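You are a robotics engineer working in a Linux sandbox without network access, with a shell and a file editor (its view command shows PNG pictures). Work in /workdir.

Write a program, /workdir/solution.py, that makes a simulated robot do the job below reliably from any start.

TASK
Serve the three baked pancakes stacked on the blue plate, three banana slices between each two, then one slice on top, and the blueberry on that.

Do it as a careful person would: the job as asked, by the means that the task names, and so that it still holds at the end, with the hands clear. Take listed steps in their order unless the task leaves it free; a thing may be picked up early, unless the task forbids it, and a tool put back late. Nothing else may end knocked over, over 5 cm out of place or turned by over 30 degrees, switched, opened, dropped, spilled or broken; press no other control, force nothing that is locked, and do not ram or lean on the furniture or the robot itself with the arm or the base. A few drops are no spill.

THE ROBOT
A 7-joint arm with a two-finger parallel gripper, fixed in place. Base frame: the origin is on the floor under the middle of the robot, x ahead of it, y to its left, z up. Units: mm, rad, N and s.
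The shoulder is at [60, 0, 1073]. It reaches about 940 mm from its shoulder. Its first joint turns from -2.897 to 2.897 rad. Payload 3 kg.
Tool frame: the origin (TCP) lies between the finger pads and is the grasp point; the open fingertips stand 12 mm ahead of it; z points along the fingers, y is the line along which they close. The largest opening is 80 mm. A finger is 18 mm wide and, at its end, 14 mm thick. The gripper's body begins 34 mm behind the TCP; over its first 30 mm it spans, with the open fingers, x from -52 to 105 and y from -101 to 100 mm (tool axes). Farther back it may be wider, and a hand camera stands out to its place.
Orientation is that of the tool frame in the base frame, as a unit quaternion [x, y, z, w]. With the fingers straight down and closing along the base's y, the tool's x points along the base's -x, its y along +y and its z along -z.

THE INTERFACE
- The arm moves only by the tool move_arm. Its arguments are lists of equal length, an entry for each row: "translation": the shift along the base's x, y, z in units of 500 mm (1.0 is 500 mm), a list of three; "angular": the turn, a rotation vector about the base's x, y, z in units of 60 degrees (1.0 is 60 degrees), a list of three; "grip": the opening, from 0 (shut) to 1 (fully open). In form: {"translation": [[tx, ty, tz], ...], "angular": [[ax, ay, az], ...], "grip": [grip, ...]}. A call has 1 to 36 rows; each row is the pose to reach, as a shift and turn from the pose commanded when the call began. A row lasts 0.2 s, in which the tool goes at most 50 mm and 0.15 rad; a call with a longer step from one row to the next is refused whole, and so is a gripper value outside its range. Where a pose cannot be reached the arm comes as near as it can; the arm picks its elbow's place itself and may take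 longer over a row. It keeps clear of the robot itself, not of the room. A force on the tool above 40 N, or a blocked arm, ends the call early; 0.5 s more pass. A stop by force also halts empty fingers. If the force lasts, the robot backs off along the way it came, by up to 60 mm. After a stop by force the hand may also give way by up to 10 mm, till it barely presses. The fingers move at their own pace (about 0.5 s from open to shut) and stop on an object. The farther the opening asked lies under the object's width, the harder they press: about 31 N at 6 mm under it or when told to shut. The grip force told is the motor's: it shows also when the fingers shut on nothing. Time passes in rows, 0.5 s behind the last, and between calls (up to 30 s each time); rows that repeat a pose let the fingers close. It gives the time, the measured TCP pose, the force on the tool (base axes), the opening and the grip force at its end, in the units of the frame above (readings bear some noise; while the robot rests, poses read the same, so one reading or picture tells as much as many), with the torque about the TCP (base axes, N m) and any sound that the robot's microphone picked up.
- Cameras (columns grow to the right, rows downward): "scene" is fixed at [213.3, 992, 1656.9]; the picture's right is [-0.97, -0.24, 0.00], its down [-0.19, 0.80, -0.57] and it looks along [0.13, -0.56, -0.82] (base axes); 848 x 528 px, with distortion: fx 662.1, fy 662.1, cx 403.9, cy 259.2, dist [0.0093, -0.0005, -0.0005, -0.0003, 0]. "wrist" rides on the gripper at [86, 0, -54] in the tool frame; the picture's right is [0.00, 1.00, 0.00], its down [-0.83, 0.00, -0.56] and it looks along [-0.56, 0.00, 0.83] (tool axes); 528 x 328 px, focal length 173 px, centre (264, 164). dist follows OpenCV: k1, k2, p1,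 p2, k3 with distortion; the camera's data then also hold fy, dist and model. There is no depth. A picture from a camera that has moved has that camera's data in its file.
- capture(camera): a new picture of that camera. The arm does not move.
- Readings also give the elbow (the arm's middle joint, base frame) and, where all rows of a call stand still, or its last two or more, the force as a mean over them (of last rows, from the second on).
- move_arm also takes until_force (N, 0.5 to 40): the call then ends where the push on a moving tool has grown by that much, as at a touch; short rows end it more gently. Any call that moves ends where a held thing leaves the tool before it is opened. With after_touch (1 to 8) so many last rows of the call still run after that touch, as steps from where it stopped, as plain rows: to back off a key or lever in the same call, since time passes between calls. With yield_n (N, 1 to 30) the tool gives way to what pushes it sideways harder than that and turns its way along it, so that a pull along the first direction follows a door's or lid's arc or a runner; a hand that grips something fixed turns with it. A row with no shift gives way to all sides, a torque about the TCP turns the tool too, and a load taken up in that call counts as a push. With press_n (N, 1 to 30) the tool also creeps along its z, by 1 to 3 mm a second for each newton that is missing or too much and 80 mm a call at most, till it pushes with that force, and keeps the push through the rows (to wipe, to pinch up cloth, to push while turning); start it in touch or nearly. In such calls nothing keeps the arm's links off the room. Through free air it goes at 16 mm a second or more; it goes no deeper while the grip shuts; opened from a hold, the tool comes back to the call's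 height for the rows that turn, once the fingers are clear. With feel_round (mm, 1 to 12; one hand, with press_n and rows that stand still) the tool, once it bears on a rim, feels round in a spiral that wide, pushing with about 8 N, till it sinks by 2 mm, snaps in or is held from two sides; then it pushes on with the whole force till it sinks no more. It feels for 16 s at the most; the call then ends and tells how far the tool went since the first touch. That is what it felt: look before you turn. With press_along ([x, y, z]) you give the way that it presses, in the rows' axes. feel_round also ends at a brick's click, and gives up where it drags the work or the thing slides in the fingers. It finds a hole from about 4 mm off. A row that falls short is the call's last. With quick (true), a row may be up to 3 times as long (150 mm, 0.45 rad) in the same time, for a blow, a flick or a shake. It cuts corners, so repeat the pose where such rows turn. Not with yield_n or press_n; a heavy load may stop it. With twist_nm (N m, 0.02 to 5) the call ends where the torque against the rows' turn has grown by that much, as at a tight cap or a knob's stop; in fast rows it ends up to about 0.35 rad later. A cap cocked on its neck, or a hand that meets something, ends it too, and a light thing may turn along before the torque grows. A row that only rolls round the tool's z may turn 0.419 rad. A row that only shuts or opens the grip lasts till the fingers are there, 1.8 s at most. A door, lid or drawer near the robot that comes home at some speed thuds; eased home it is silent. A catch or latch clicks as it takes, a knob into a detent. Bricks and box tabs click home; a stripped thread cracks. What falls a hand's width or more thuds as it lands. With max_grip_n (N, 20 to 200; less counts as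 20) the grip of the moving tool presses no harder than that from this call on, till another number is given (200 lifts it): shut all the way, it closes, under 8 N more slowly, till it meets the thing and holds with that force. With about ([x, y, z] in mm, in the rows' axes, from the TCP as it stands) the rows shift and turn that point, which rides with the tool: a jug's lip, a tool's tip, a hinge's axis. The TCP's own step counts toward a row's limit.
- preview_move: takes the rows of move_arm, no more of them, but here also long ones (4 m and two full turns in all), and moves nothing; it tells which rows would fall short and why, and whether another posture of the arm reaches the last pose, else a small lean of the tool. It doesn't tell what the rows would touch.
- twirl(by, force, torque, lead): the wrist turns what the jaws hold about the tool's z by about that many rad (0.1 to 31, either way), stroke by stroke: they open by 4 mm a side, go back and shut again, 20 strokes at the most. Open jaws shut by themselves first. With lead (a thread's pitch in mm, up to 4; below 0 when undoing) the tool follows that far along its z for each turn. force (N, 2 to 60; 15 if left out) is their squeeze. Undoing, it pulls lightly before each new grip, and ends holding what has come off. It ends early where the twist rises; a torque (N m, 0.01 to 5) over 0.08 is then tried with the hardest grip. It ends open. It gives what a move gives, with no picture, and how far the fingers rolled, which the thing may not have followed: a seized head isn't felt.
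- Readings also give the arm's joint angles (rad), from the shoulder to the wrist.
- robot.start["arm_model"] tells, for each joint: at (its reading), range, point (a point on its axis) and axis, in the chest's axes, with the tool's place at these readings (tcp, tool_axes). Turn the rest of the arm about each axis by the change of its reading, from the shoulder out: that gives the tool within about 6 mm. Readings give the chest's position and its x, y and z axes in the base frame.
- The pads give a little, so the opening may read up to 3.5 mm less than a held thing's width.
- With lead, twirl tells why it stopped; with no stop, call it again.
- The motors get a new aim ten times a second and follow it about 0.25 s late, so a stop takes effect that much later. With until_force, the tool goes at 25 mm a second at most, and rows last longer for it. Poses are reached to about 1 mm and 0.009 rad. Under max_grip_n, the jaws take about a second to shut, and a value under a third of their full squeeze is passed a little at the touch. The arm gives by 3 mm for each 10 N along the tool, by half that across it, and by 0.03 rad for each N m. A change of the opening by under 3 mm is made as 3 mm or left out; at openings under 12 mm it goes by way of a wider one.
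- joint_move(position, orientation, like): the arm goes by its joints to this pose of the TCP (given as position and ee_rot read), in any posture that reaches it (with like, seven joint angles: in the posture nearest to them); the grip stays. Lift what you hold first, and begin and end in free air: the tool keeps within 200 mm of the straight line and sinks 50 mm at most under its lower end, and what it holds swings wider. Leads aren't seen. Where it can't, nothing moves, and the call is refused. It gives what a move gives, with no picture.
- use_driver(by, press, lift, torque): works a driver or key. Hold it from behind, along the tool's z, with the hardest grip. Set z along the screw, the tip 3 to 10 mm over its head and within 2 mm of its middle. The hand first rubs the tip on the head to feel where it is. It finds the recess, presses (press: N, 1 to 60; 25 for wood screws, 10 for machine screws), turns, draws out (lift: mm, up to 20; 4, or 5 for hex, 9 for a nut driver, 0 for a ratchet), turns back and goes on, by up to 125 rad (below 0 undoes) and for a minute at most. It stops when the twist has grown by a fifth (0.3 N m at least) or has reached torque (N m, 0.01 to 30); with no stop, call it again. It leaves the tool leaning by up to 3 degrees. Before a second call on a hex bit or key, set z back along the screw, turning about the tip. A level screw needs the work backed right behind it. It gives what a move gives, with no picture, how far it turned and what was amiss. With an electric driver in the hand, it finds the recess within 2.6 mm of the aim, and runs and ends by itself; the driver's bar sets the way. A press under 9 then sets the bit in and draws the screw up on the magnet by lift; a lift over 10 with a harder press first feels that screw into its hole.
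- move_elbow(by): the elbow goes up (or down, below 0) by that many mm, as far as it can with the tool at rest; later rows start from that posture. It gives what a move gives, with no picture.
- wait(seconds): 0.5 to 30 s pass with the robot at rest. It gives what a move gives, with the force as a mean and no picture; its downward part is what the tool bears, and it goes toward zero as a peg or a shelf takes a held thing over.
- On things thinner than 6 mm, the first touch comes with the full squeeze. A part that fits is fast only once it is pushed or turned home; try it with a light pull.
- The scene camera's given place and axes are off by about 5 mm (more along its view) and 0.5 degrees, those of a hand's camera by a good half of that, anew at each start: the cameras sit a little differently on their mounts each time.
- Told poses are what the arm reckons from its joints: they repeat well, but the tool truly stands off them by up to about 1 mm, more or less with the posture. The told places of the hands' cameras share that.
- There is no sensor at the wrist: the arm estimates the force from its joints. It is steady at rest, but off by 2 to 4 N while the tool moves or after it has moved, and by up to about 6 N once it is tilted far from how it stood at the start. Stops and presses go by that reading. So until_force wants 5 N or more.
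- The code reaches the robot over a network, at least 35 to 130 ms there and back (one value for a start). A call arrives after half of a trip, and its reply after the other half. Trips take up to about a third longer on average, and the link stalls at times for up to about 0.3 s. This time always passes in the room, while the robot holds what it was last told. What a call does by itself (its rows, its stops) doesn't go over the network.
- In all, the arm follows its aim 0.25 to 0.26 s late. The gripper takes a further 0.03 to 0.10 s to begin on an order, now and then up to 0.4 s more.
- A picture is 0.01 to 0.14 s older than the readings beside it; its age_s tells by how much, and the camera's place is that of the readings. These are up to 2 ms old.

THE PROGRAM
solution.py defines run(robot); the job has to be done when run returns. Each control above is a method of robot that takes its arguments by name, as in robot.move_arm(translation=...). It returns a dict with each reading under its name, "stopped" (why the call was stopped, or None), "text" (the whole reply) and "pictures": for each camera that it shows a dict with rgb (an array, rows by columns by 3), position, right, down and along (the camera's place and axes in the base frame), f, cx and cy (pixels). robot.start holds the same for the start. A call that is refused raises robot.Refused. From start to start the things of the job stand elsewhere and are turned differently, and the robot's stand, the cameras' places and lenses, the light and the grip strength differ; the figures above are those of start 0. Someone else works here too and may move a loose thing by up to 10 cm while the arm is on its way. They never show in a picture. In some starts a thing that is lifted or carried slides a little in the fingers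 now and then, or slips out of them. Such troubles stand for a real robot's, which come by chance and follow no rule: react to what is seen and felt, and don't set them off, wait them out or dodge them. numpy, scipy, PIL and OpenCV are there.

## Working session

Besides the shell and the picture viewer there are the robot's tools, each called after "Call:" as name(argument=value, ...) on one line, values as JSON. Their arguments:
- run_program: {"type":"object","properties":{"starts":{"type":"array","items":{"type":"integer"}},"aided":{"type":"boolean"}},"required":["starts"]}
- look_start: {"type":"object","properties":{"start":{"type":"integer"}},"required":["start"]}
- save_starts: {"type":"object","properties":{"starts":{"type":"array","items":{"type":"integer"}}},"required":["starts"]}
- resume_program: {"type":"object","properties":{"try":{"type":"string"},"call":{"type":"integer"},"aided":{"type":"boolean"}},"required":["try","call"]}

Start 0 reads:
time_s: 0.0
position: [68.9, 434.0, 1019.2]
ee_rot: [0.0, 1.0, 0.0, 0.0]
force: [0.0, 0.0, 0.0]
wrist_torque: [0.0, 0.0, 0.0]
gripper_width: 79.9
gripper_force: 0.1
joint angles: [1.148, -0.297, 0.396, 2.512, 0.143, 0.911, 1.44]
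elbow: [23.0, -5.2, 1397.0]
chest position: [0.1, 0.0, 1072.8]
chest axes: [[1.0, 0.0, 0.0], [0.0, 1.0, 0.0], [0.0, 0.0, 1.0]]
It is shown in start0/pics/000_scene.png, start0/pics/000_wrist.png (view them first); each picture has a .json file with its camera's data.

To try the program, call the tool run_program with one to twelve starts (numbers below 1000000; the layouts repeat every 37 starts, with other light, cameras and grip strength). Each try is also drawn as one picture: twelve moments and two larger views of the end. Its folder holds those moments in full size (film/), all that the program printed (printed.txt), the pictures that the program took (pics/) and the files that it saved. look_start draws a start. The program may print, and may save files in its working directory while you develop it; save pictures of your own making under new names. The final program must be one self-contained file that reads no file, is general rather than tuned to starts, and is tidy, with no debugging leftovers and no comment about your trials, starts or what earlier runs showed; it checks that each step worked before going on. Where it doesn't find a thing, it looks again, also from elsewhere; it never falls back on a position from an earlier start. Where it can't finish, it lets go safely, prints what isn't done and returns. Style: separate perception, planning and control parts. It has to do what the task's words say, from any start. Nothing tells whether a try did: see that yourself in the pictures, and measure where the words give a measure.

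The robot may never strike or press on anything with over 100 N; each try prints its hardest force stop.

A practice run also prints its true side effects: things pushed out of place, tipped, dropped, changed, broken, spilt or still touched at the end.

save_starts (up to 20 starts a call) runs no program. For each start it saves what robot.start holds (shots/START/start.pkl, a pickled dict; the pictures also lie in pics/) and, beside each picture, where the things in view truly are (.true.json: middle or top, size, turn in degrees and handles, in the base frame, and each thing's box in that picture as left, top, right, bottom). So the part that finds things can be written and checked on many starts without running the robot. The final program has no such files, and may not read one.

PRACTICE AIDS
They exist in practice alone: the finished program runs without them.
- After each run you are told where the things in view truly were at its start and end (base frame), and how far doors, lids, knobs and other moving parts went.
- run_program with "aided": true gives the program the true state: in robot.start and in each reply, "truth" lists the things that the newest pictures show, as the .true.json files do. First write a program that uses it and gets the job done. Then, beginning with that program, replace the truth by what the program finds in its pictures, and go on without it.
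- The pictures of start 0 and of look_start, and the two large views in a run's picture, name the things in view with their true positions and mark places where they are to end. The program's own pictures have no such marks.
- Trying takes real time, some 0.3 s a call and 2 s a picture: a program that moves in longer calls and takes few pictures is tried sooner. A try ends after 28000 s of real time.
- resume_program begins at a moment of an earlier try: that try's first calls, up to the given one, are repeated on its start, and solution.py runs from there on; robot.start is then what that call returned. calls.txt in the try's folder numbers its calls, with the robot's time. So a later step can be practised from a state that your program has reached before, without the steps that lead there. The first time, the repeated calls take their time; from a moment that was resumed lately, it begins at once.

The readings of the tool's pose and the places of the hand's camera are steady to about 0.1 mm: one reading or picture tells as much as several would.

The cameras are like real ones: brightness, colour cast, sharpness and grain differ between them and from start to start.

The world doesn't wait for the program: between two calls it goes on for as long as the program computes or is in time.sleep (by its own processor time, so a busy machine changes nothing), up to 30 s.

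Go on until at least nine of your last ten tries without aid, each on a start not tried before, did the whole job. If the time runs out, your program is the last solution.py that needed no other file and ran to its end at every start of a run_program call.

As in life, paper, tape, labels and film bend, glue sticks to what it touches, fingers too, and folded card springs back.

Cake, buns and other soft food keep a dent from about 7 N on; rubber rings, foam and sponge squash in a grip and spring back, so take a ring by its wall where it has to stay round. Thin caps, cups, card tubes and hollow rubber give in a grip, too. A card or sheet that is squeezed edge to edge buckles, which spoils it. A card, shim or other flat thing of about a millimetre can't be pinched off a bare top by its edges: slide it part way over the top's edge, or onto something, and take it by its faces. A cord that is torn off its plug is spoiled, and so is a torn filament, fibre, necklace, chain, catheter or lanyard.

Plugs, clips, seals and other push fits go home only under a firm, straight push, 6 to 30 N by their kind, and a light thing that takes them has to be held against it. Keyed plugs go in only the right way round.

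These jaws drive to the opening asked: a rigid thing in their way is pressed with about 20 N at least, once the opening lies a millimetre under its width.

```bash
cd /workdir; ls -laR . | head -50; cat start0/pics/*.json; nproc; free -g; python3 -c "import cv2, scipy, numpy, sys; print(cv2.__version__, scipy.__version__, numpy.__version__, sys.version)"; pip list 2>/dev/null
```

```text
.:
total 16
drwxr-xr-x  4 agent agent 4096 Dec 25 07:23 .
drwxr-xr-x 22 root  root  4096 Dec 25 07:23 ..
drwxr-xr-x  2 agent agent 4096 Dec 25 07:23 pics
drwxr-xr-x  3 agent agent 4096 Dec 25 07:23 start0

./pics:
total 8
drwxr-xr-x 2 agent agent 4096 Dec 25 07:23 .
drwxr-xr-x 4 agent agent 4096 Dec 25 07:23 ..

./start0:
total 12
drwxr-xr-x 3 agent agent 4096 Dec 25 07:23 .
drwxr-xr-x 4 agent agent 4096 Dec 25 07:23 ..
drwxr-xr-x 2 agent agent 4096 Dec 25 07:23 pics

./start0/pics:
total 780
drwxr-xr-x 2 agent agent   4096 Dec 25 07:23 .
drwxr-xr-x 3 agent agent   4096 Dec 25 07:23 ..
-rw-r--r-- 1 agent agent    276 Jan  1  1970 000_scene.json
-rw-r--r-- 1 agent agent 537392 Jan  1  1970 000_scene.png
-rw-r--r-- 1 agent agent    195 Jan  1  1970 000_wrist.json
-rw-r--r-- 1 agent agent 240335 Jan  1  1970 000_wrist.png
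{"position": [213.3, 992.0, 1656.9], "right": [-0.972, -0.2351, 0.0], "down": [-0.1926, 0.7962, -0.5736], "along": [0.1349, -0.5575, -0.8192], "f": 662.1, "cx": 403.9, "cy": 259.2, "fy": 662.1, "dist": [0.0093, -0.0005, -0.0005, -0.0003, 0], "model": "radial", "age_s": 0.081}{"position": [-17.9, 433.6, 1073.3], "right": [-0.0024, 1.0, -0.0023], "down": [0.8272, 0.0033, 0.5618], "along": [0.5619, -0.0007, -0.8272], "f": 172.8, "cx": 264.0, "cy": 164.0, "age_s": 0.081}2
               total        used        free      shared  buff/cache   available
Mem:               3           0           3           0           0           3
Swap:              0           0           0
4.12.0 1.16.1 2.3.5 3.13.15 (main, Aug  5 2026, 12:25:43) [GCC 15.3.0]
```

View /workdir/start0/pics/000_scene.png

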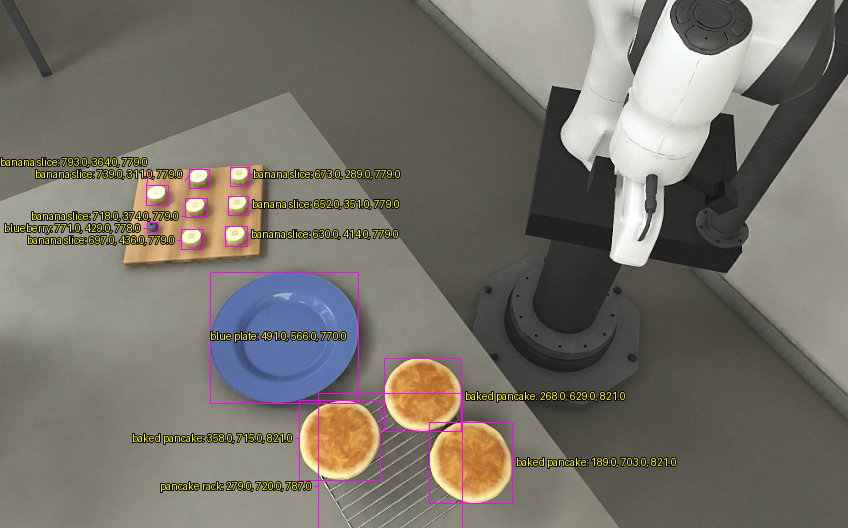

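View /workdir/start0/pics/000_wrist.png

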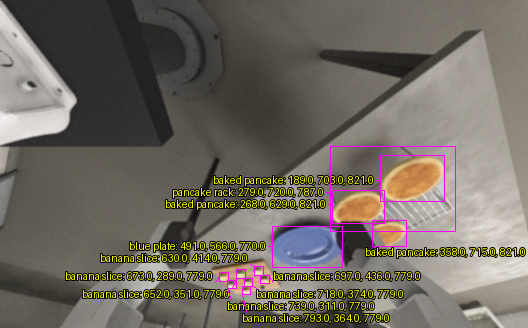

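Call:
save_starts(starts=[0,1,2,3,4,5,6,7,8,9,10,11,12,13,14,15,16,17,18,19])

```text
shots/0: start.pkl, pics/000_scene.true.json, pics/000_wrist.true.json
shots/1: start.pkl, pics/000_scene.true.json, pics/000_wrist.true.json
shots/2: start.pkl, pics/000_scene.true.json, pics/000_wrist.true.json
shots/3: start.pkl, pics/000_scene.true.json, pics/000_wrist.true.json
shots/4: start.pkl, pics/000_scene.true.json, pics/000_wrist.true.json
shots/5: start.pkl, pics/000_scene.true.json, pics/000_wrist.true.json
shots/6: start.pkl, pics/000_scene.true.json, pics/000_wrist.true.json
shots/7: start.pkl, pics/000_scene.true.json, pics/000_wrist.true.json
shots/8: start.pkl, pics/000_scene.true.json, pics/000_wrist.true.json
shots/9: start.pkl, pics/000_scene.true.json, pics/000_wrist.true.json
shots/10: start.pkl, pics/000_scene.true.json, pics/000_wrist.true.json
shots/11: start.pkl, pics/000_scene.true.json, pics/000_wrist.true.json
shots/12: start.pkl, pics/000_scene.true.json, pics/000_wrist.true.json
shots/13: start.pkl, pics/000_scene.true.json, pics/000_wrist.true.json
shots/14: start.pkl, pics/000_scene.true.json, pics/000_wrist.true.json
shots/15: start.pkl, pics/000_scene.true.json, pics/000_wrist.true.json
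shots/16: start.pkl, pics/000_scene.true.json, pics/000_wrist.true.json
shots/17: start.pkl, pics/000_scene.true.json, pics/000_wrist.true.json
shots/18: start.pkl, pics/000_scene.true.json, pics/000_wrist.true.json
shots/19: start.pkl, pics/000_scene.true.json, pics/000_wrist.true.json
```

```bash
cd /workdir; ls -R shots/0; cat shots/0/pics/000_scene.true.json; echo; python3 -c "
import pickle
s=pickle.load(open('shots/0/start.pkl','rb'))
for k,v in s.items():
    if k=='pictures':
        for c,p in v.items():
            print(c,{a:(b.shape if a=='rgb' else b) for a,b in p.items()})
    else: print(k,repr(v))
"
```

```text
shots/0:
pics
start.pkl

shots/0/pics:
000_scene.json
000_scene.png
000_scene.true.json
000_wrist.json
000_wrist.png
000_wrist.true.json
{"time_s": 0.0, "things": [{"name": "baked pancake", "centre": [189.0, 703.0, 821.0], "size": [104.0, 104.0, 12.0], "yaw": -43.0, "tilt": 0, "foot_top_z": [815.0, 827.0], "box": [429, 422, 512, 503]}, {"name": "baked pancake", "centre": [268.0, 629.0, 821.0], "size": [104.0, 104.0, 12.0], "yaw": 27.0, "tilt": 0, "foot_top_z": [815.0, 827.0], "box": [384, 358, 461, 431]}, {"name": "baked pancake", "centre": [358.0, 715.0, 821.0], "size": [104.0, 104.0, 12.0], "yaw": 97.0, "tilt": 0, "foot_top_z": [815.0, 827.0], "box": [299, 400, 380, 480]}, {"name": "banana slice", "centre": [630.0, 414.0, 779.0], "size": [32.0, 32.0, 15.0], "yaw": -71.0, "tilt": 0, "foot_top_z": [772.0, 787.0], "box": [225, 226, 247, 246]}, {"name": "banana slice", "centre": [652.0, 351.0, 779.0], "size": [32.0, 32.0, 15.0], "yaw": -40.0, "tilt": 0, "foot_top_z": [772.0, 787.0], "box": [228, 196, 248, 215]}, {"name": "banana slice", "centre": [673.0, 289.0, 779.0], "size": [32.0, 32.0, 15.0], "yaw": -9.0, "tilt": 0, "foot_top_z": [772.0, 787.0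], "box": [230, 167, 249, 186]}, {"name": "banana slice", "centre": [697.0, 436.0, 779.0], "size": [32.0, 32.0, 15.0], "yaw": 22.0, "tilt": 0, "foot_top_z": [772.0, 787.0], "box": [181, 229, 203, 249]}, {"name": "banana slice", "centre": [718.0, 374.0, 779.0], "size": [32.0, 32.0, 15.0], "yaw": 53.0, "tilt": 0, "foot_top_z": [772.0, 787.0], "box": [185, 198, 207, 217]}, {"name": "banana slice", "centre": [739.0, 311.0, 779.0], "size": [32.0, 32.0, 15.0], "yaw": 84.0, "tilt": 0, "foot_top_z": [772.0, 787.0], "box": [189, 169, 209, 188]}, {"name": "banana slice", "centre": [793.0, 364.0, 779.0], "size": [32.0, 32.0, 15.0], "yaw": 115.0, "tilt": 0, "foot_top_z": [772.0, 787.0], "box": [146, 185, 168, 205]}, {"name": "blueberry", "centre": [771.0, 429.0, 778.0], "size": [18.0, 17.0, 13.0], "yaw": -71.0, "tilt": 0, "foot_top_z": [772.0, 785.0], "box": [147, 222, 158, 232]}, {"name": "blue plate", "centre": [491.0, 566.0, 770.0], "size": [220.0, 217.0, 20.0], "yaw": -28.0, "tilt": 0, "foot_top_z": [760.0, 780.0], "box": [210, 272, 358, 403]}, {"name": "pancake rack", "centre": [279.0, 720.0, 787.0], "size": [176.0, 194.0, 55.0], "yaw": -43.0, "tilt": 0, "foot_top_z": [760.0, 815.0], "box": [318, 393, 462, 537]}]}
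stopped None
text 'time_s: 0.0\nposition: [68.9, 434.0, 1019.2]\nee_rot: [0.0, 1.0, 0.0, 0.0]\nforce: [0.0, 0.0, 0.0]\nwrist_torque: [0.0, 0.0, 0.0]\ngripper_width: 79.9\ngripper_force: 0.1\njoint angles: [1.148, -0.297, 0.396, 2.512, 0.143, 0.911, 1.44]\nelbow: [23.0, -5.2, 1397.0]\nchest position: [0.1, 0.0, 1072.8]\nchest axes: [[1.0, 0.0, 0.0], [0.0, 1.0, 0.0], [0.0, 0.0, 1.0]]'
time_s 0.0
position [68.9, 434.0, 1019.2]
ee_rot [0.0, 1.0, 0.0, 0.0]
force [0.0, 0.0, 0.0]
wrist_torque [0.0, 0.0, 0.0]
gripper_width 79.9
gripper_force 0.1
joint angles [1.148, -0.297, 0.396, 2.512, 0.143, 0.911, 1.44]
elbow [23.0, -5.2, 1397.0]
chest position [0.1, 0.0, 1072.8]
chest axes [[1.0, 0.0, 0.0], [0.0, 1.0, 0.0], [0.0, 0.0, 1.0]]
scene {'position': array([ 213.3,  992. , 1656.9]), 'right': array([-0.972 , -0.2351,  0.    ]), 'down': array([-0.1926,  0.7962, -0.5736]), 'along': array([ 0.1349, -0.5575, -0.8192]), 'f': 662.1, 'cx': 403.9, 'cy': 259.2, 'fy': 662.1, 'dist': array([ 0.0093, -0.0005, -0.0005, -0.0003,  0.    ]), 'model': 'radial', 'age_s': 0.081, 'rgb': (528, 848, 3)}
wrist {'position': array([ -17.9,  433.6, 1073.3]), 'right': array([-0.0024,  1.    , -0.0023]), 'down': array([0.8272, 0.0033, 0.5618]), 'along': array([ 5.619e-01, -7.000e-04, -8.272e-01]), 'f': 172.8, 'cx': 264.0, 'cy': 164.0, 'age_s': 0.081, 'rgb': (328, 528, 3)}
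arm_model {'at': [1.14843, -0.29706, 0.39532, 2.5117, 0.14364, 0.91071, 1.43955], 'range': [[-2.86234, 2.86234], [-1.72788, 1.72788], [-2.86234, 2.86234], [0.10472, 3.03687], [-2.86234, 2.86234], [-0.57596, 3.12414], [-3.64774, 2.07694]], 'point': [[60.0, 0.0, 0.0], [60.0, 0.0, 0.0], [22.1, -84.4, 302.2], [23.0, -4.9, 324.4], [57.4, 346.9, 153.3], [57.4, 346.9, 153.3], [68.8, 434.1, 46.2]], 'axis': [[0.0, 0.0, 1.0], [-0.9122, 0.4098, 0.0], [-0.1199, -0.2669, 0.9562], [-0.9927, 0.0423, -0.1127], [0.103, 0.7828, -0.6137], [-0.9914, 0.1307, 0.0003], [-0.0003, -0.0006, -1.0]], 'slides': [False, False, False, False, False, False, False], 'tcp': [68.8, 434.0, -53.8], 'tool_axes': [[-1.0, -0.0003, 0.0003], [-0.0003, 1.0, -0.0006], [-0.0003, -0.0006, -1.0]]}
```

```bash
cd /workdir; mkdir -p dev; cat > dev/sheet.py <<'E'
import pickle,sys,cv2,numpy as np
ids=[int(a) for a in sys.argv[2:]]
ims=[]
for i in ids:
    s=pickle.load(open(f'shots/{i}/start.pkl','rb'))
    im=s['pictures']['scene']['rgb'][:,:,::-1].copy()
    im=cv2.resize(im,(636,396),interpolation=cv2.INTER_AREA)
    cv2.putText(im,str(i),(5,25),0,0.8,(0,255,255),2)
    ims.append(im)
while len(ims)%3: ims.append(ims[0]*0)
cv2.imwrite(sys.argv[1],np.vstack([np.hstack(ims[k:k+3]) for k in range(0,len(ims),3)]))
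E
python3 dev/sheet.py dev/a.png 0 1 2 3 4 5 6 7 8; python3 dev/sheet.py dev/b.png 9 10 11 12 13 14 15 16 17
python3 - <<'E'
import json,pickle,numpy as np
for i in range(20):
    t=json.load(open(f'shots/{i}/pics/000_scene.true.json'))['things']
    s=pickle.load(open(f'shots/{i}/start.pkl','rb'))
    print(i,s['position'],s['ee_rot'],s['chest position'],s['pictures']['scene']['position'],s['pictures']['scene']['rgb'].shape,s['pictures']['scene']['f'],s['pictures']['wrist']['f'])
    seen=set()
    for x in t:
        if x['name']=='banana slice' and x['name'] in seen: continue
        seen.add(x['name'])
        print('    ',x['name'],x['centre'],x['size'],x['yaw'],x['foot_top_z'], sum(y['name']==x['name'] for y in t))
E
```

```text
0 [68.9, 434.0, 1019.2] [0.0, 1.0, 0.0, 0.0] [0.1, 0.0, 1072.8] [ 213.3  992.  1656.9] (528, 848, 3) 662.1 172.8
     baked pancake [189.0, 703.0, 821.0] [104.0, 104.0, 12.0] -43.0 [815.0, 827.0] 3
     baked pancake [268.0, 629.0, 821.0] [104.0, 104.0, 12.0] 27.0 [815.0, 827.0] 3
     baked pancake [358.0, 715.0, 821.0] [104.0, 104.0, 12.0] 97.0 [815.0, 827.0] 3
     banana slice [630.0, 414.0, 779.0] [32.0, 32.0, 15.0] -71.0 [772.0, 787.0] 7
     blueberry [771.0, 429.0, 778.0] [18.0, 17.0, 13.0] -71.0 [772.0, 785.0] 1
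     blue plate [491.0, 566.0, 770.0] [220.0, 217.0, 20.0] -28.0 [760.0, 780.0] 1
     pancake rack [279.0, 720.0, 787.0] [176.0, 194.0, 55.0] -43.0 [760.0, 815.0] 1
1 [451.1, 178.6, 1035.1] [-0.001, 1.0, 0.0, 0.0] [0.1, 0.1, 1073.2] [ 775.   981.1 1564.3] (528, 848, 3) 601.3 172.8
     baked pancake [331.0, 745.0, 821.0] [104.0, 104.0, 12.0] -29.0 [815.0, 827.0] 3
     baked pancake [425.0, 692.0, 821.0] [104.0, 104.0, 12.0] 41.0 [815.0, 827.0] 3
     baked pancake [493.0, 796.0, 821.0] [104.0, 104.0, 12.0] 111.0 [815.0, 827.0] 3
     banana slice [619.0, 242.0, 779.0] [32.0, 32.0, 15.0] -26.0 [772.0, 787.0] 7
     blueberry [707.0, 352.0, 778.0] [18.0, 17.0, 13.0] -26.0 [772.0, 785.0] 1
     blue plate [514.0, 493.0, 770.0] [220.0, 217.0, 20.0] -34.0 [760.0, 780.0] 1
     fruit board [708.0, 276.0, 766.0] [200.0, 220.0, 12.0] -26.0 [760.0, 772.0] 1
2 [271.6, 466.0, 1066.7] [0.001, 1.0, -0.001, 0.0] [-0.1, -0.0, 1073.0] [ 741.9  845.5 1570.1] (528, 848, 3) 654.3 172.8
     baked pancake [99.0, 699.0, 821.0] [104.0, 104.0, 12.0] -43.0 [815.0, 827.0] 3
     baked pancake [179.0, 625.0, 821.0] [104.0, 104.0, 12.0] 27.0 [815.0, 827.0] 3
     baked pancake [269.0, 711.0, 821.0] [104.0, 104.0, 12.0] 97.0 [815.0, 827.0] 3
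     banana slice [460.0, 353.0, 779.0] [32.0, 32.0, 15.0] -40.0 [772.0, 787.0] 7
     blueberry [573.0, 438.0, 778.0] [18.0, 17.0, 13.0] -40.0 [772.0, 785.0] 1
     blue plate [386.0, 576.0, 770.0] [220.0, 217.0, 20.0] -52.0 [760.0, 780.0] 1
     pancake rack [189.0, 716.0, 787.0] [176.0, 194.0, 55.0] -43.0 [760.0, 815.0] 1
     fruit board [556.0, 364.0, 766.0] [200.0, 220.0, 12.0] -40.0 [760.0, 772.0] 1
3 [330.6, 451.5, 1051.6] [0.0, 1.0, 0.0, 0.0] [0.0, -0.1, 1073.2] [ 713.7  741.1 1692.6] (528, 848, 3) 732.4 172.8
     baked pancake [118.0, 555.0, 821.0] [104.0, 104.0, 12.0] -64.0 [815.0, 827.0] 3
     baked pancake [165.0, 457.0, 821.0] [104.0, 104.0, 12.0] 6.0 [815.0, 827.0] 3
     baked pancake [280.0, 504.0, 821.0] [104.0, 104.0, 12.0] 76.0 [815.0, 827.0] 3
     banana slice [600.0, 247.0, 779.0] [32.0, 32.0, 15.0] -47.0 [772.0, 787.0] 7
     blueberry [723.0, 319.0, 778.0] [18.0, 17.0, 13.0] -47.0 [772.0, 785.0] 1
     blue plate [456.0, 355.0, 770.0] [220.0, 217.0, 20.0] -129.0 [760.0, 780.0] 1
     pancake rack [208.0, 538.0, 787.0] [176.0, 194.0, 55.0] -64.0 [760.0, 815.0] 1
4 [352.0, 435.0, 1067.2] [0.0, 1.0, 0.0, 0.0] [-0.2, -0.0, 1073.0] [ 355.7 -156.2 1520.5] (528, 848, 3) 689.9 172.8
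     baked pancake [155.0, 781.0, 821.0] [104.0, 104.0, 12.0] -46.0 [815.0, 827.0] 3
     baked pancake [230.0, 704.0, 821.0] [104.0, 104.0, 12.0] 24.0 [815.0, 827.0] 3
     baked pancake [325.0, 784.0, 821.0] [104.0, 104.0, 12.0] 94.0 [815.0, 827.0] 3
     banana slice [510.0, 335.0, 779.0] [32.0, 32.0, 15.0] -55.0 [772.0, 787.0] 7
     blueberry [641.0, 389.0, 778.0] [18.0, 17.0, 13.0] -55.0 [772.0, 785.0] 1
     blue plate [434.0, 563.0, 770.0] [220.0, 217.0, 20.0] -48.0 [760.0, 780.0] 1
     fruit board [606.0, 321.0, 766.0] [200.0, 220.0, 12.0] -55.0 [760.0, 772.0] 1
5 [137.6, 353.9, 1020.1] [-0.001, 1.0, 0.0, 0.001] [0.0, 0.0, 1073.1] [ 418.3 1136.7 1563.6] (528, 848, 3) 700.2 172.8
     baked pancake [69.0, 670.0, 821.0] [104.0, 104.0, 12.0] -31.0 [815.0, 827.0] 3
     baked pancake [161.0, 614.0, 821.0] [104.0, 104.0, 12.0] 39.0 [815.0, 827.0] 3
     baked pancake [232.0, 716.0, 821.0] [104.0, 104.0, 12.0] 109.0 [815.0, 827.0] 3
     banana slice [558.0, 413.0, 779.0] [32.0, 32.0, 15.0] -64.0 [772.0, 787.0] 7
     blueberry [695.0, 446.0, 778.0] [18.0, 17.0, 13.0] -64.0 [772.0, 785.0] 1
     blue plate [329.0, 527.0, 770.0] [220.0, 217.0, 20.0] -145.0 [760.0, 780.0] 1
     pancake rack [154.0, 705.0, 787.0] [176.0, 194.0, 55.0] -31.0 [760.0, 815.0] 1
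6 [493.9, 160.2, 1025.7] [0.0, 1.0, 0.0, 0.0] [-0.1, 0.1, 1073.0] [ 349.6 1085.1 1527.6] (528, 848, 3) 726.0 172.8
     baked pancake [-1.0, 663.0, 821.0] [104.0, 104.0, 12.0] -31.0 [815.0, 827.0] 3
     baked pancake [91.0, 607.0, 821.0] [104.0, 104.0, 12.0] 39.0 [815.0, 827.0] 3
     baked pancake [162.0, 709.0, 821.0] [104.0, 104.0, 12.0] 109.0 [815.0, 827.0] 3
     banana slice [382.0, 321.0, 779.0] [32.0, 32.0, 15.0] -46.0 [772.0, 787.0] 7
     blueberry [503.0, 394.0, 778.0] [18.0, 17.0, 13.0] -46.0 [772.0, 785.0] 1
     blue plate [335.0, 581.0, 770.0] [220.0, 217.0, 20.0] -53.0 [760.0, 780.0] 1
     fruit board [478.0, 322.0, 766.0] [200.0, 220.0, 12.0] -46.0 [760.0, 772.0] 1
7 [147.9, 530.4, 1047.4] [0.0, 1.0, 0.0, 0.0] [-0.0, 0.1, 1073.0] [ 674.6 1190.  1430.4] (528, 848, 3) 732.4 172.8
     baked pancake [167.0, 749.0, 821.0] [104.0, 104.0, 12.0] -37.0 [815.0, 827.0] 3
     baked pancake [253.0, 684.0, 821.0] [104.0, 104.0, 12.0] 33.0 [815.0, 827.0] 3
     baked pancake [334.0, 778.0, 821.0] [104.0, 104.0, 12.0] 103.0 [815.0, 827.0] 3
     banana slice [583.0, 409.0, 779.0] [32.0, 32.0, 15.0] -58.0 [772.0, 787.0] 7
     blueberry [716.0, 456.0, 778.0] [18.0, 17.0, 13.0] -58.0 [772.0, 785.0] 1
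     blue plate [422.0, 537.0, 770.0] [220.0, 217.0, 20.0] -54.0 [760.0, 780.0] 1
     pancake rack [254.0, 776.0, 787.0] [176.0, 194.0, 55.0] -37.0 [760.0, 815.0] 1
8 [142.4, 384.6, 1085.2] [0.0, 1.0, 0.001, 0.0] [-0.0, -0.2, 1073.1] [1060.3  340.9 1550.2] (528, 848, 3) 478.6 172.8
     baked pancake [189.0, 687.0, 821.0] [104.0, 104.0, 12.0] -50.0 [815.0, 827.0] 3
     baked pancake [258.0, 605.0, 821.0] [104.0, 104.0, 12.0] 20.0 [815.0, 827.0] 3
     baked pancake [358.0, 679.0, 821.0] [104.0, 104.0, 12.0] 90.0 [815.0, 827.0] 3
     banana slice [638.0, 440.0, 779.0] [32.0, 32.0, 15.0] -60.0 [772.0, 787.0] 7
     blueberry [772.0, 483.0, 778.0] [18.0, 17.0, 13.0] -60.0 [772.0, 785.0] 1
     blue plate [488.0, 566.0, 770.0] [220.0, 217.0, 20.0] -50.0 [760.0, 780.0] 1
     pancake rack [280.0, 694.0, 787.0] [176.0, 194.0, 55.0] -50.0 [760.0, 815.0] 1
9 [-7.9, 484.9, 1065.6] [0.0, 1.0, 0.001, -0.001] [-0.1, 0.1, 1072.9] [ 317.7 1281.2 1366.5] (528, 848, 3) 732.4 172.8
     baked pancake [218.0, 835.0, 821.0] [104.0, 104.0, 12.0] -50.0 [815.0, 827.0] 3
     baked pancake [288.0, 752.0, 821.0] [104.0, 104.0, 12.0] 20.0 [815.0, 827.0] 3
     baked pancake [388.0, 827.0, 821.0] [104.0, 104.0, 12.0] 90.0 [815.0, 827.0] 3
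     banana slice [500.0, 428.0, 779.0] [32.0, 32.0, 15.0] -65.0 [772.0, 787.0] 7
     blueberry [639.0, 457.0, 778.0] [18.0, 17.0, 13.0] -65.0 [772.0, 785.0] 1
     blue plate [406.0, 582.0, 770.0] [220.0, 217.0, 20.0] -47.0 [760.0, 780.0] 1
10 [-29.4, 409.2, 1023.7] [0.0, 1.0, 0.0, 0.0] [-0.2, -0.0, 1073.0] [1091.4 1007.9 1810.1] (528, 848, 3) 732.4 172.8
     baked pancake [60.0, 829.0, 821.0] [104.0, 104.0, 12.0] -38.0 [815.0, 827.0] 3
     baked pancake [146.0, 764.0, 821.0] [104.0, 104.0, 12.0] 32.0 [815.0, 827.0] 3
     baked pancake [228.0, 857.0, 821.0] [104.0, 104.0, 12.0] 102.0 [815.0, 827.0] 3
     banana slice [511.0, 493.0, 779.0] [32.0, 32.0, 15.0] -72.0 [772.0, 787.0] 7
     blueberry [652.0, 506.0, 778.0] [18.0, 17.0, 13.0] -72.0 [772.0, 785.0] 1
     blue plate [416.0, 710.0, 770.0] [220.0, 217.0, 20.0] -24.0 [760.0, 780.0] 1
11 [313.0, 396.3, 998.2] [0.0, 1.0, 0.0, 0.0] [-0.1, -0.0, 1072.9] [1059.2  210.4 1551.5] (528, 848, 3) 527.3 172.8
     baked pancake [308.0, 698.0, 821.0] [104.0, 104.0, 12.0] -34.0 [815.0, 827.0] 3
     baked pancake [398.0, 638.0, 821.0] [104.0, 104.0, 12.0] 36.0 [815.0, 827.0] 3
     baked pancake [474.0, 737.0, 821.0] [104.0, 104.0, 12.0] 106.0 [815.0, 827.0] 3
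     banana slice [605.0, 196.0, 779.0] [32.0, 32.0, 15.0] -20.0 [772.0, 787.0] 7
     blueberry [682.0, 315.0, 778.0] [18.0, 17.0, 13.0] -20.0 [772.0, 785.0] 1
     blue plate [479.0, 440.0, 770.0] [220.0, 217.0, 20.0] -49.0 [760.0, 780.0] 1
     pancake rack [394.0, 729.0, 787.0] [176.0, 194.0, 55.0] -34.0 [760.0, 815.0] 1
12 [406.5, 159.2, 1040.7] [0.0, 1.0, 0.0, 0.0] [0.0, -0.2, 1073.3] [ 515.8 1180.8 1422. ] (528, 848, 3) 732.4 172.8
     baked pancake [170.0, 644.0, 821.0] [104.0, 104.0, 12.0] -18.0 [815.0, 827.0] 3
     baked pancake [273.0, 610.0, 821.0] [104.0, 104.0, 12.0] 52.0 [815.0, 827.0] 3
     baked pancake [319.0, 725.0, 821.0] [104.0, 104.0, 12.0] 122.0 [815.0, 827.0] 3
     banana slice [576.0, 336.0, 779.0] [32.0, 32.0, 15.0] -56.0 [772.0, 787.0] 7
     blueberry [707.0, 388.0, 778.0] [18.0, 17.0, 13.0] -56.0 [772.0, 785.0] 1
     blue plate [515.0, 548.0, 770.0] [220.0, 217.0, 20.0] -48.0 [760.0, 780.0] 1
     fruit board [671.0, 321.0, 766.0] [200.0, 220.0, 12.0] -56.0 [760.0, 772.0] 1
13 [415.5, 250.5, 1020.8] [0.0, 1.0, 0.0, 0.0] [0.0, -0.1, 1073.0] [  72.4 1163.7 1413.7] (528, 848, 3) 680.7 172.8
     baked pancake [210.0, 751.0, 821.0] [104.0, 104.0, 12.0] -39.0 [815.0, 827.0] 3
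     baked pancake [294.0, 683.0, 821.0] [104.0, 104.0, 12.0] 31.0 [815.0, 827.0] 3
     baked pancake [378.0, 775.0, 821.0] [104.0, 104.0, 12.0] 101.0 [815.0, 827.0] 3
     banana slice [597.0, 347.0, 779.0] [32.0, 32.0, 15.0] -35.0 [772.0, 787.0] 7
     blueberry [701.0, 442.0, 778.0] [18.0, 17.0, 13.0] -35.0 [772.0, 785.0] 1
     blue plate [495.0, 599.0, 770.0] [220.0, 217.0, 20.0] -17.0 [760.0, 780.0] 1
     fruit board [691.0, 366.0, 766.0] [200.0, 220.0, 12.0] -35.0 [760.0, 772.0] 1
14 [427.0, 31.1, 1019.4] [0.0, 1.0, 0.0, 0.0] [0.0, -0.1, 1073.1] [ 421.5  -61.2 1688.2] (528, 848, 3) 696.1 172.8
     baked pancake [57.0, 759.0, 821.0] [104.0, 104.0, 12.0] -40.0 [815.0, 827.0] 3
     baked pancake [140.0, 690.0, 821.0] [104.0, 104.0, 12.0] 30.0 [815.0, 827.0] 3
     baked pancake [225.0, 780.0, 821.0] [104.0, 104.0, 12.0] 100.0 [815.0, 827.0] 3
     banana slice [571.0, 480.0, 779.0] [32.0, 32.0, 15.0] -79.0 [772.0, 787.0] 7
     blueberry [712.0, 476.0, 778.0] [18.0, 17.0, 13.0] -79.0 [772.0, 785.0] 1
     blue plate [384.0, 605.0, 770.0] [220.0, 217.0, 20.0] -66.0 [760.0, 780.0] 1
15 [100.8, 435.2, 1009.8] [0.001, 1.0, 0.0, 0.0] [0.1, 0.1, 1072.8] [ 854.5  566.5 1524.7] (528, 848, 3) 607.5 172.8
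     baked pancake [38.0, 796.0, 821.0] [104.0, 104.0, 12.0] -34.0 [815.0, 827.0] 3
     baked pancake [128.0, 736.0, 821.0] [104.0, 104.0, 12.0] 36.0 [815.0, 827.0] 3
     baked pancake [203.0, 835.0, 821.0] [104.0, 104.0, 12.0] 106.0 [815.0, 827.0] 3
     banana slice [355.0, 316.0, 779.0] [32.0, 32.0, 15.0] -33.0 [772.0, 787.0] 7
     blueberry [456.0, 415.0, 778.0] [18.0, 17.0, 13.0] -33.0 [772.0, 785.0] 1
     blue plate [266.0, 586.0, 770.0] [220.0, 217.0, 20.0] -29.0 [760.0, 780.0] 1
     fruit board [449.0, 339.0, 766.0] [200.0, 220.0, 12.0] -33.0 [760.0, 772.0] 1
     pancake rack [124.0, 828.0, 787.0] [176.0, 194.0, 55.0] -34.0 [760.0, 815.0] 1
16 [484.6, 26.3, 1057.5] [-0.001, 1.0, 0.0, 0.0] [0.1, 0.1, 1073.0] [-254.2  440.9 1661.7] (528, 848, 3) 682.3 172.8
     baked pancake [137.0, 775.0, 821.0] [104.0, 104.0, 12.0] -55.0 [815.0, 827.0] 3
     baked pancake [199.0, 686.0, 821.0] [104.0, 104.0, 12.0] 15.0 [815.0, 827.0] 3
     baked pancake [305.0, 750.0, 821.0] [104.0, 104.0, 12.0] 85.0 [815.0, 827.0] 3
     banana slice [425.0, 235.0, 779.0] [32.0, 32.0, 15.0] -33.0 [772.0, 787.0] 7
     blueberry [526.0, 333.0, 778.0] [18.0, 17.0, 13.0] -33.0 [772.0, 785.0] 1
     blue plate [361.0, 521.0, 770.0] [220.0, 217.0, 20.0] -164.0 [760.0, 780.0] 1
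     fruit board [518.0, 257.0, 766.0] [200.0, 220.0, 12.0] -33.0 [760.0, 772.0] 1
17 [106.1, 428.8, 1055.1] [0.0, 1.0, 0.0, 0.0] [0.1, 0.2, 1073.1] [ 843.4   15.9 1632.5] (528, 848, 3) 489.9 172.8
     baked pancake [200.0, 670.0, 821.0] [104.0, 104.0, 12.0] -18.0 [815.0, 827.0] 3
     baked pancake [302.0, 636.0, 821.0] [104.0, 104.0, 12.0] 52.0 [815.0, 827.0] 3
     baked pancake [349.0, 751.0, 821.0] [104.0, 104.0, 12.0] 122.0 [815.0, 827.0] 3
     banana slice [656.0, 311.0, 779.0] [32.0, 32.0, 15.0] -41.0 [772.0, 787.0] 7
     blueberry [769.0, 395.0, 778.0] [18.0, 17.0, 13.0] -41.0 [772.0, 785.0] 1
     blue plate [529.0, 538.0, 770.0] [220.0, 217.0, 20.0] -42.0 [760.0, 780.0] 1
     pancake rack [274.0, 723.0, 787.0] [176.0, 194.0, 55.0] -18.0 [760.0, 815.0] 1
18 [404.7, 301.3, 1016.3] [-0.001, 1.0, -0.001, 0.0] [0.2, 0.0, 1073.0] [ 460.  1214.5 1443.6] (528, 848, 3) 728.4 172.8
     baked pancake [198.0, 785.0, 821.0] [104.0, 104.0, 12.0] -49.0 [815.0, 827.0] 3
     baked pancake [270.0, 704.0, 821.0] [104.0, 104.0, 12.0] 21.0 [815.0, 827.0] 3
     baked pancake [368.0, 780.0, 821.0] [104.0, 104.0, 12.0] 91.0 [815.0, 827.0] 3
     banana slice [574.0, 297.0, 779.0] [32.0, 32.0, 15.0] -37.0 [772.0, 787.0] 7
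     blueberry [681.0, 389.0, 778.0] [18.0, 17.0, 13.0] -37.0 [772.0, 785.0] 1
     blue plate [439.0, 588.0, 770.0] [220.0, 217.0, 20.0] 114.0 [760.0, 780.0] 1
     fruit board [668.0, 314.0, 766.0] [200.0, 220.0, 12.0] -37.0 [760.0, 772.0] 1
19 [42.2, 497.0, 1019.1] [0.0, 1.0, 0.0, 0.0] [0.0, 0.2, 1073.0] [-205.8 1004.7 1592.5] (528, 848, 3) 523.9 172.8
     baked pancake [10.0, 824.0, 821.0] [104.0, 104.0, 12.0] -69.0 [815.0, 827.0] 3
     baked pancake [48.0, 723.0, 821.0] [104.0, 104.0, 12.0] 1.0 [815.0, 827.0] 3
     baked pancake [167.0, 760.0, 821.0] [104.0, 104.0, 12.0] 71.0 [815.0, 827.0] 3
     banana slice [436.0, 410.0, 779.0] [32.0, 32.0, 15.0] -36.0 [772.0, 787.0] 7
     blueberry [542.0, 503.0, 778.0] [18.0, 17.0, 13.0] -36.0 [772.0, 785.0] 1
     blue plate [323.0, 598.0, 770.0] [220.0, 217.0, 20.0] -57.0 [760.0, 780.0] 1
     pancake rack [98.0, 800.0, 787.0] [176.0, 194.0, 55.0] -69.0 [760.0, 815.0] 1
```

View /workdir/dev/a.png

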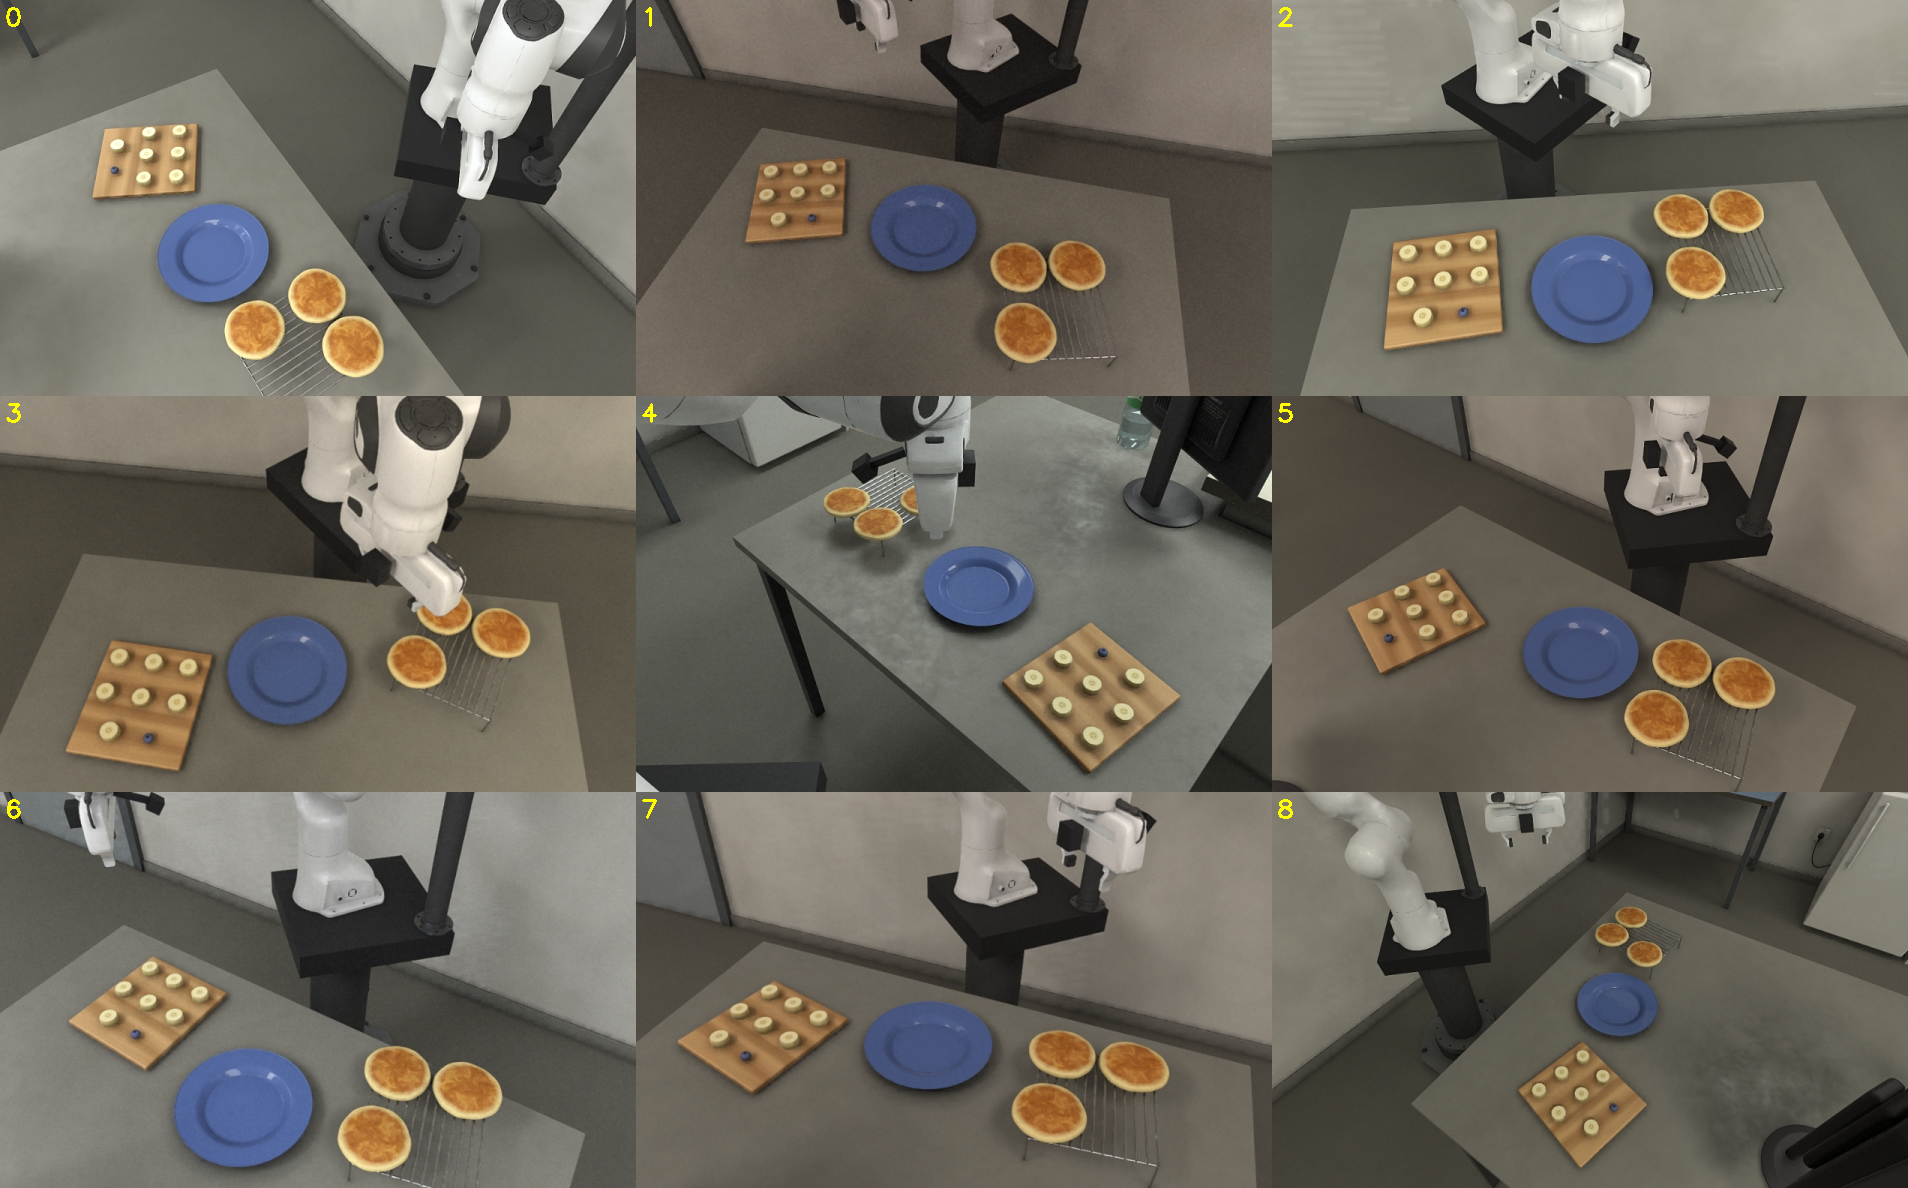

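View /workdir/dev/b.png

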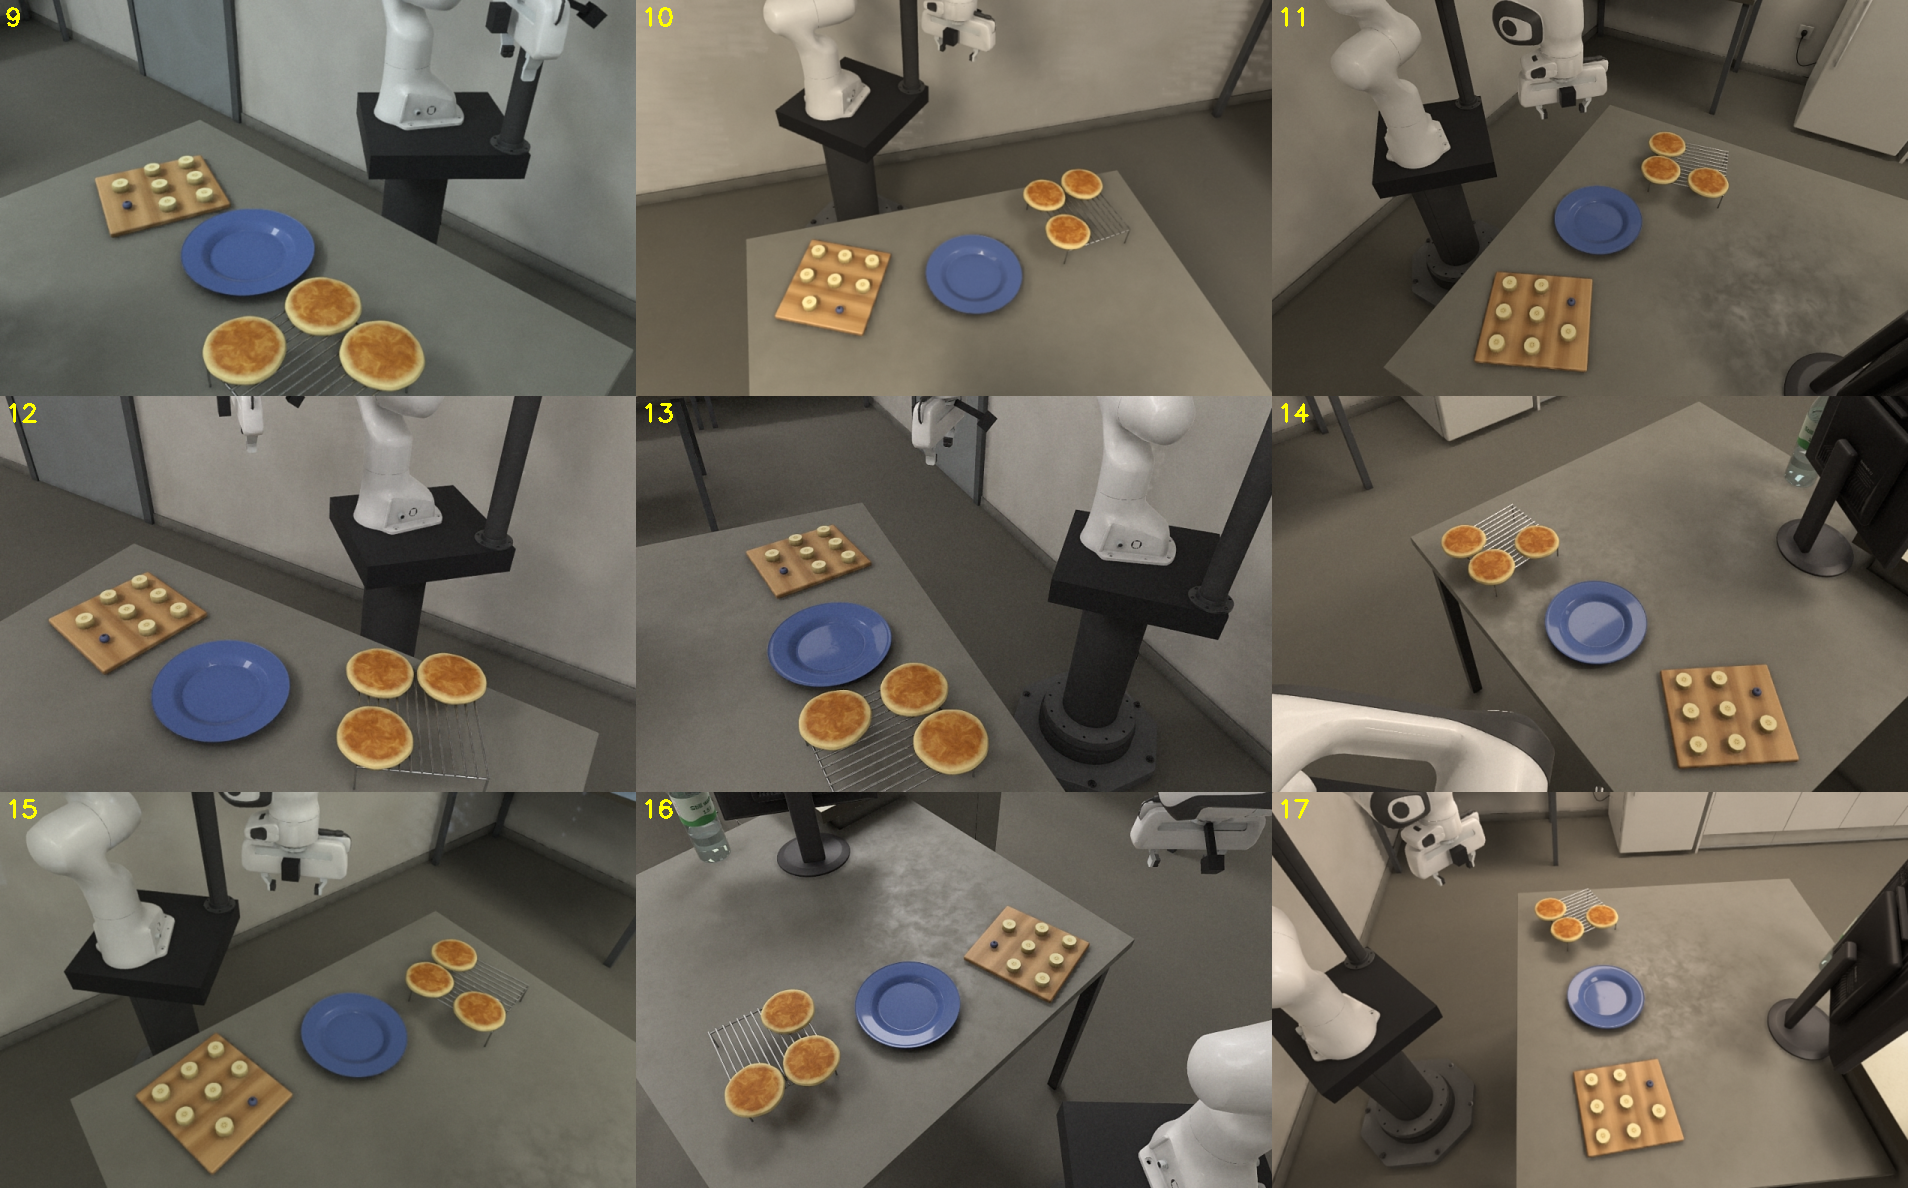

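```bash
cd /workdir; python3 - <<'E'
import pickle,cv2,numpy as np
def g(i): return pickle.load(open(f'shots/{i}/start.pkl','rb'))['pictures']['scene']['rgb'][:,:,::-1]
a=cv2.resize(g(7)[300:528,480:740],None,fx=3,fy=3,interpolation=cv2.INTER_CUBIC)
b=cv2.resize(g(16)[230:458,60:320],None,fx=3,fy=3,interpolation=cv2.INTER_CUBIC)
cv2.imwrite('dev/a.png',np.hstack([a,b]))
import json
for i in range(20):
    t=json.load(open(f'shots/{i}/pics/000_scene.true.json'))['things']+json.load(open(f'shots/{i}/pics/000_wrist.true.json'))['things']
    r=[x for x in t if x['name']=='pancake rack']
    if r:
        r=r[0];y=np.radians(r['yaw']);R=np.array([[np.cos(y),np.sin(y)],[-np.sin(y),np.cos(y)]])
        print(i,[ (R@(np.array(x['centre'][:2])-r['centre'][:2])).round().tolist() for x in t[:3]], [ (R@(np.array(x['centre'][:2])-r['centre'][:2])).round().tolist() for x in t if x['name']=='blue plate'][0], set(x['name'] for x in t)-{'banana slice','baked pancake','blue plate','blueberry','pancake rack','fruit board'})
    r=[x for x in t if x['name']=='fruit board']
    if r and i<3:
        r=r[0];y=np.radians(r['yaw']);R=np.array([[np.cos(y),np.sin(y)],[-np.sin(y),np.cos(y)]])
        print('   board',[ (R@(np.array(x['centre'][:2])-r['centre'][:2])).round().tolist() for x in t[3:11]])
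E
```

```text
0 [[-54.0, -74.0], [54.0, -74.0], [61.0, 50.0]] [260.0, 32.0] set()
   board [[-65.0, -70.0], [1.0, -70.0], [66.0, -70.0], [-66.0, 0.0], [0.0, 0.0], [67.0, 0.0], [33.0, 69.0], [-34.0, 68.0]]
2 [[-54.0, -74.0], [55.0, -73.0], [62.0, 51.0]] [240.0, 32.0] set()
   board [[-66.0, -70.0], [-1.0, -70.0], [66.0, -70.0], [-67.0, 0.0], [0.0, 0.0], [66.0, -1.0], [34.0, 67.0], [-35.0, 68.0]]
3 [[-55.0, -73.0], [54.0, -74.0], [62.0, 50.0]] [273.0, 143.0] set()
5 [[-55.0, -74.0], [53.0, -74.0], [61.0, 50.0]] [242.0, -62.0] set()
7 [[-53.0, -74.0], [55.0, -74.0], [63.0, 50.0]] [278.0, -90.0] set()
8 [[-53.0, -74.0], [54.0, -74.0], [62.0, 50.0]] [232.0, 77.0] set()
11 [[-54.0, -74.0], [54.0, -73.0], [62.0, 51.0]] [232.0, -192.0] set()
15 [[-53.0, -75.0], [55.0, -74.0], [62.0, 50.0]] [253.0, -121.0] set()
17 [[-54.0, -73.0], [54.0, -74.0], [63.0, 50.0]] [300.0, -97.0] set()
19 [[-54.0, -74.0], [54.0, -74.0], [62.0, 50.0]] [269.0, 138.0] set()
```

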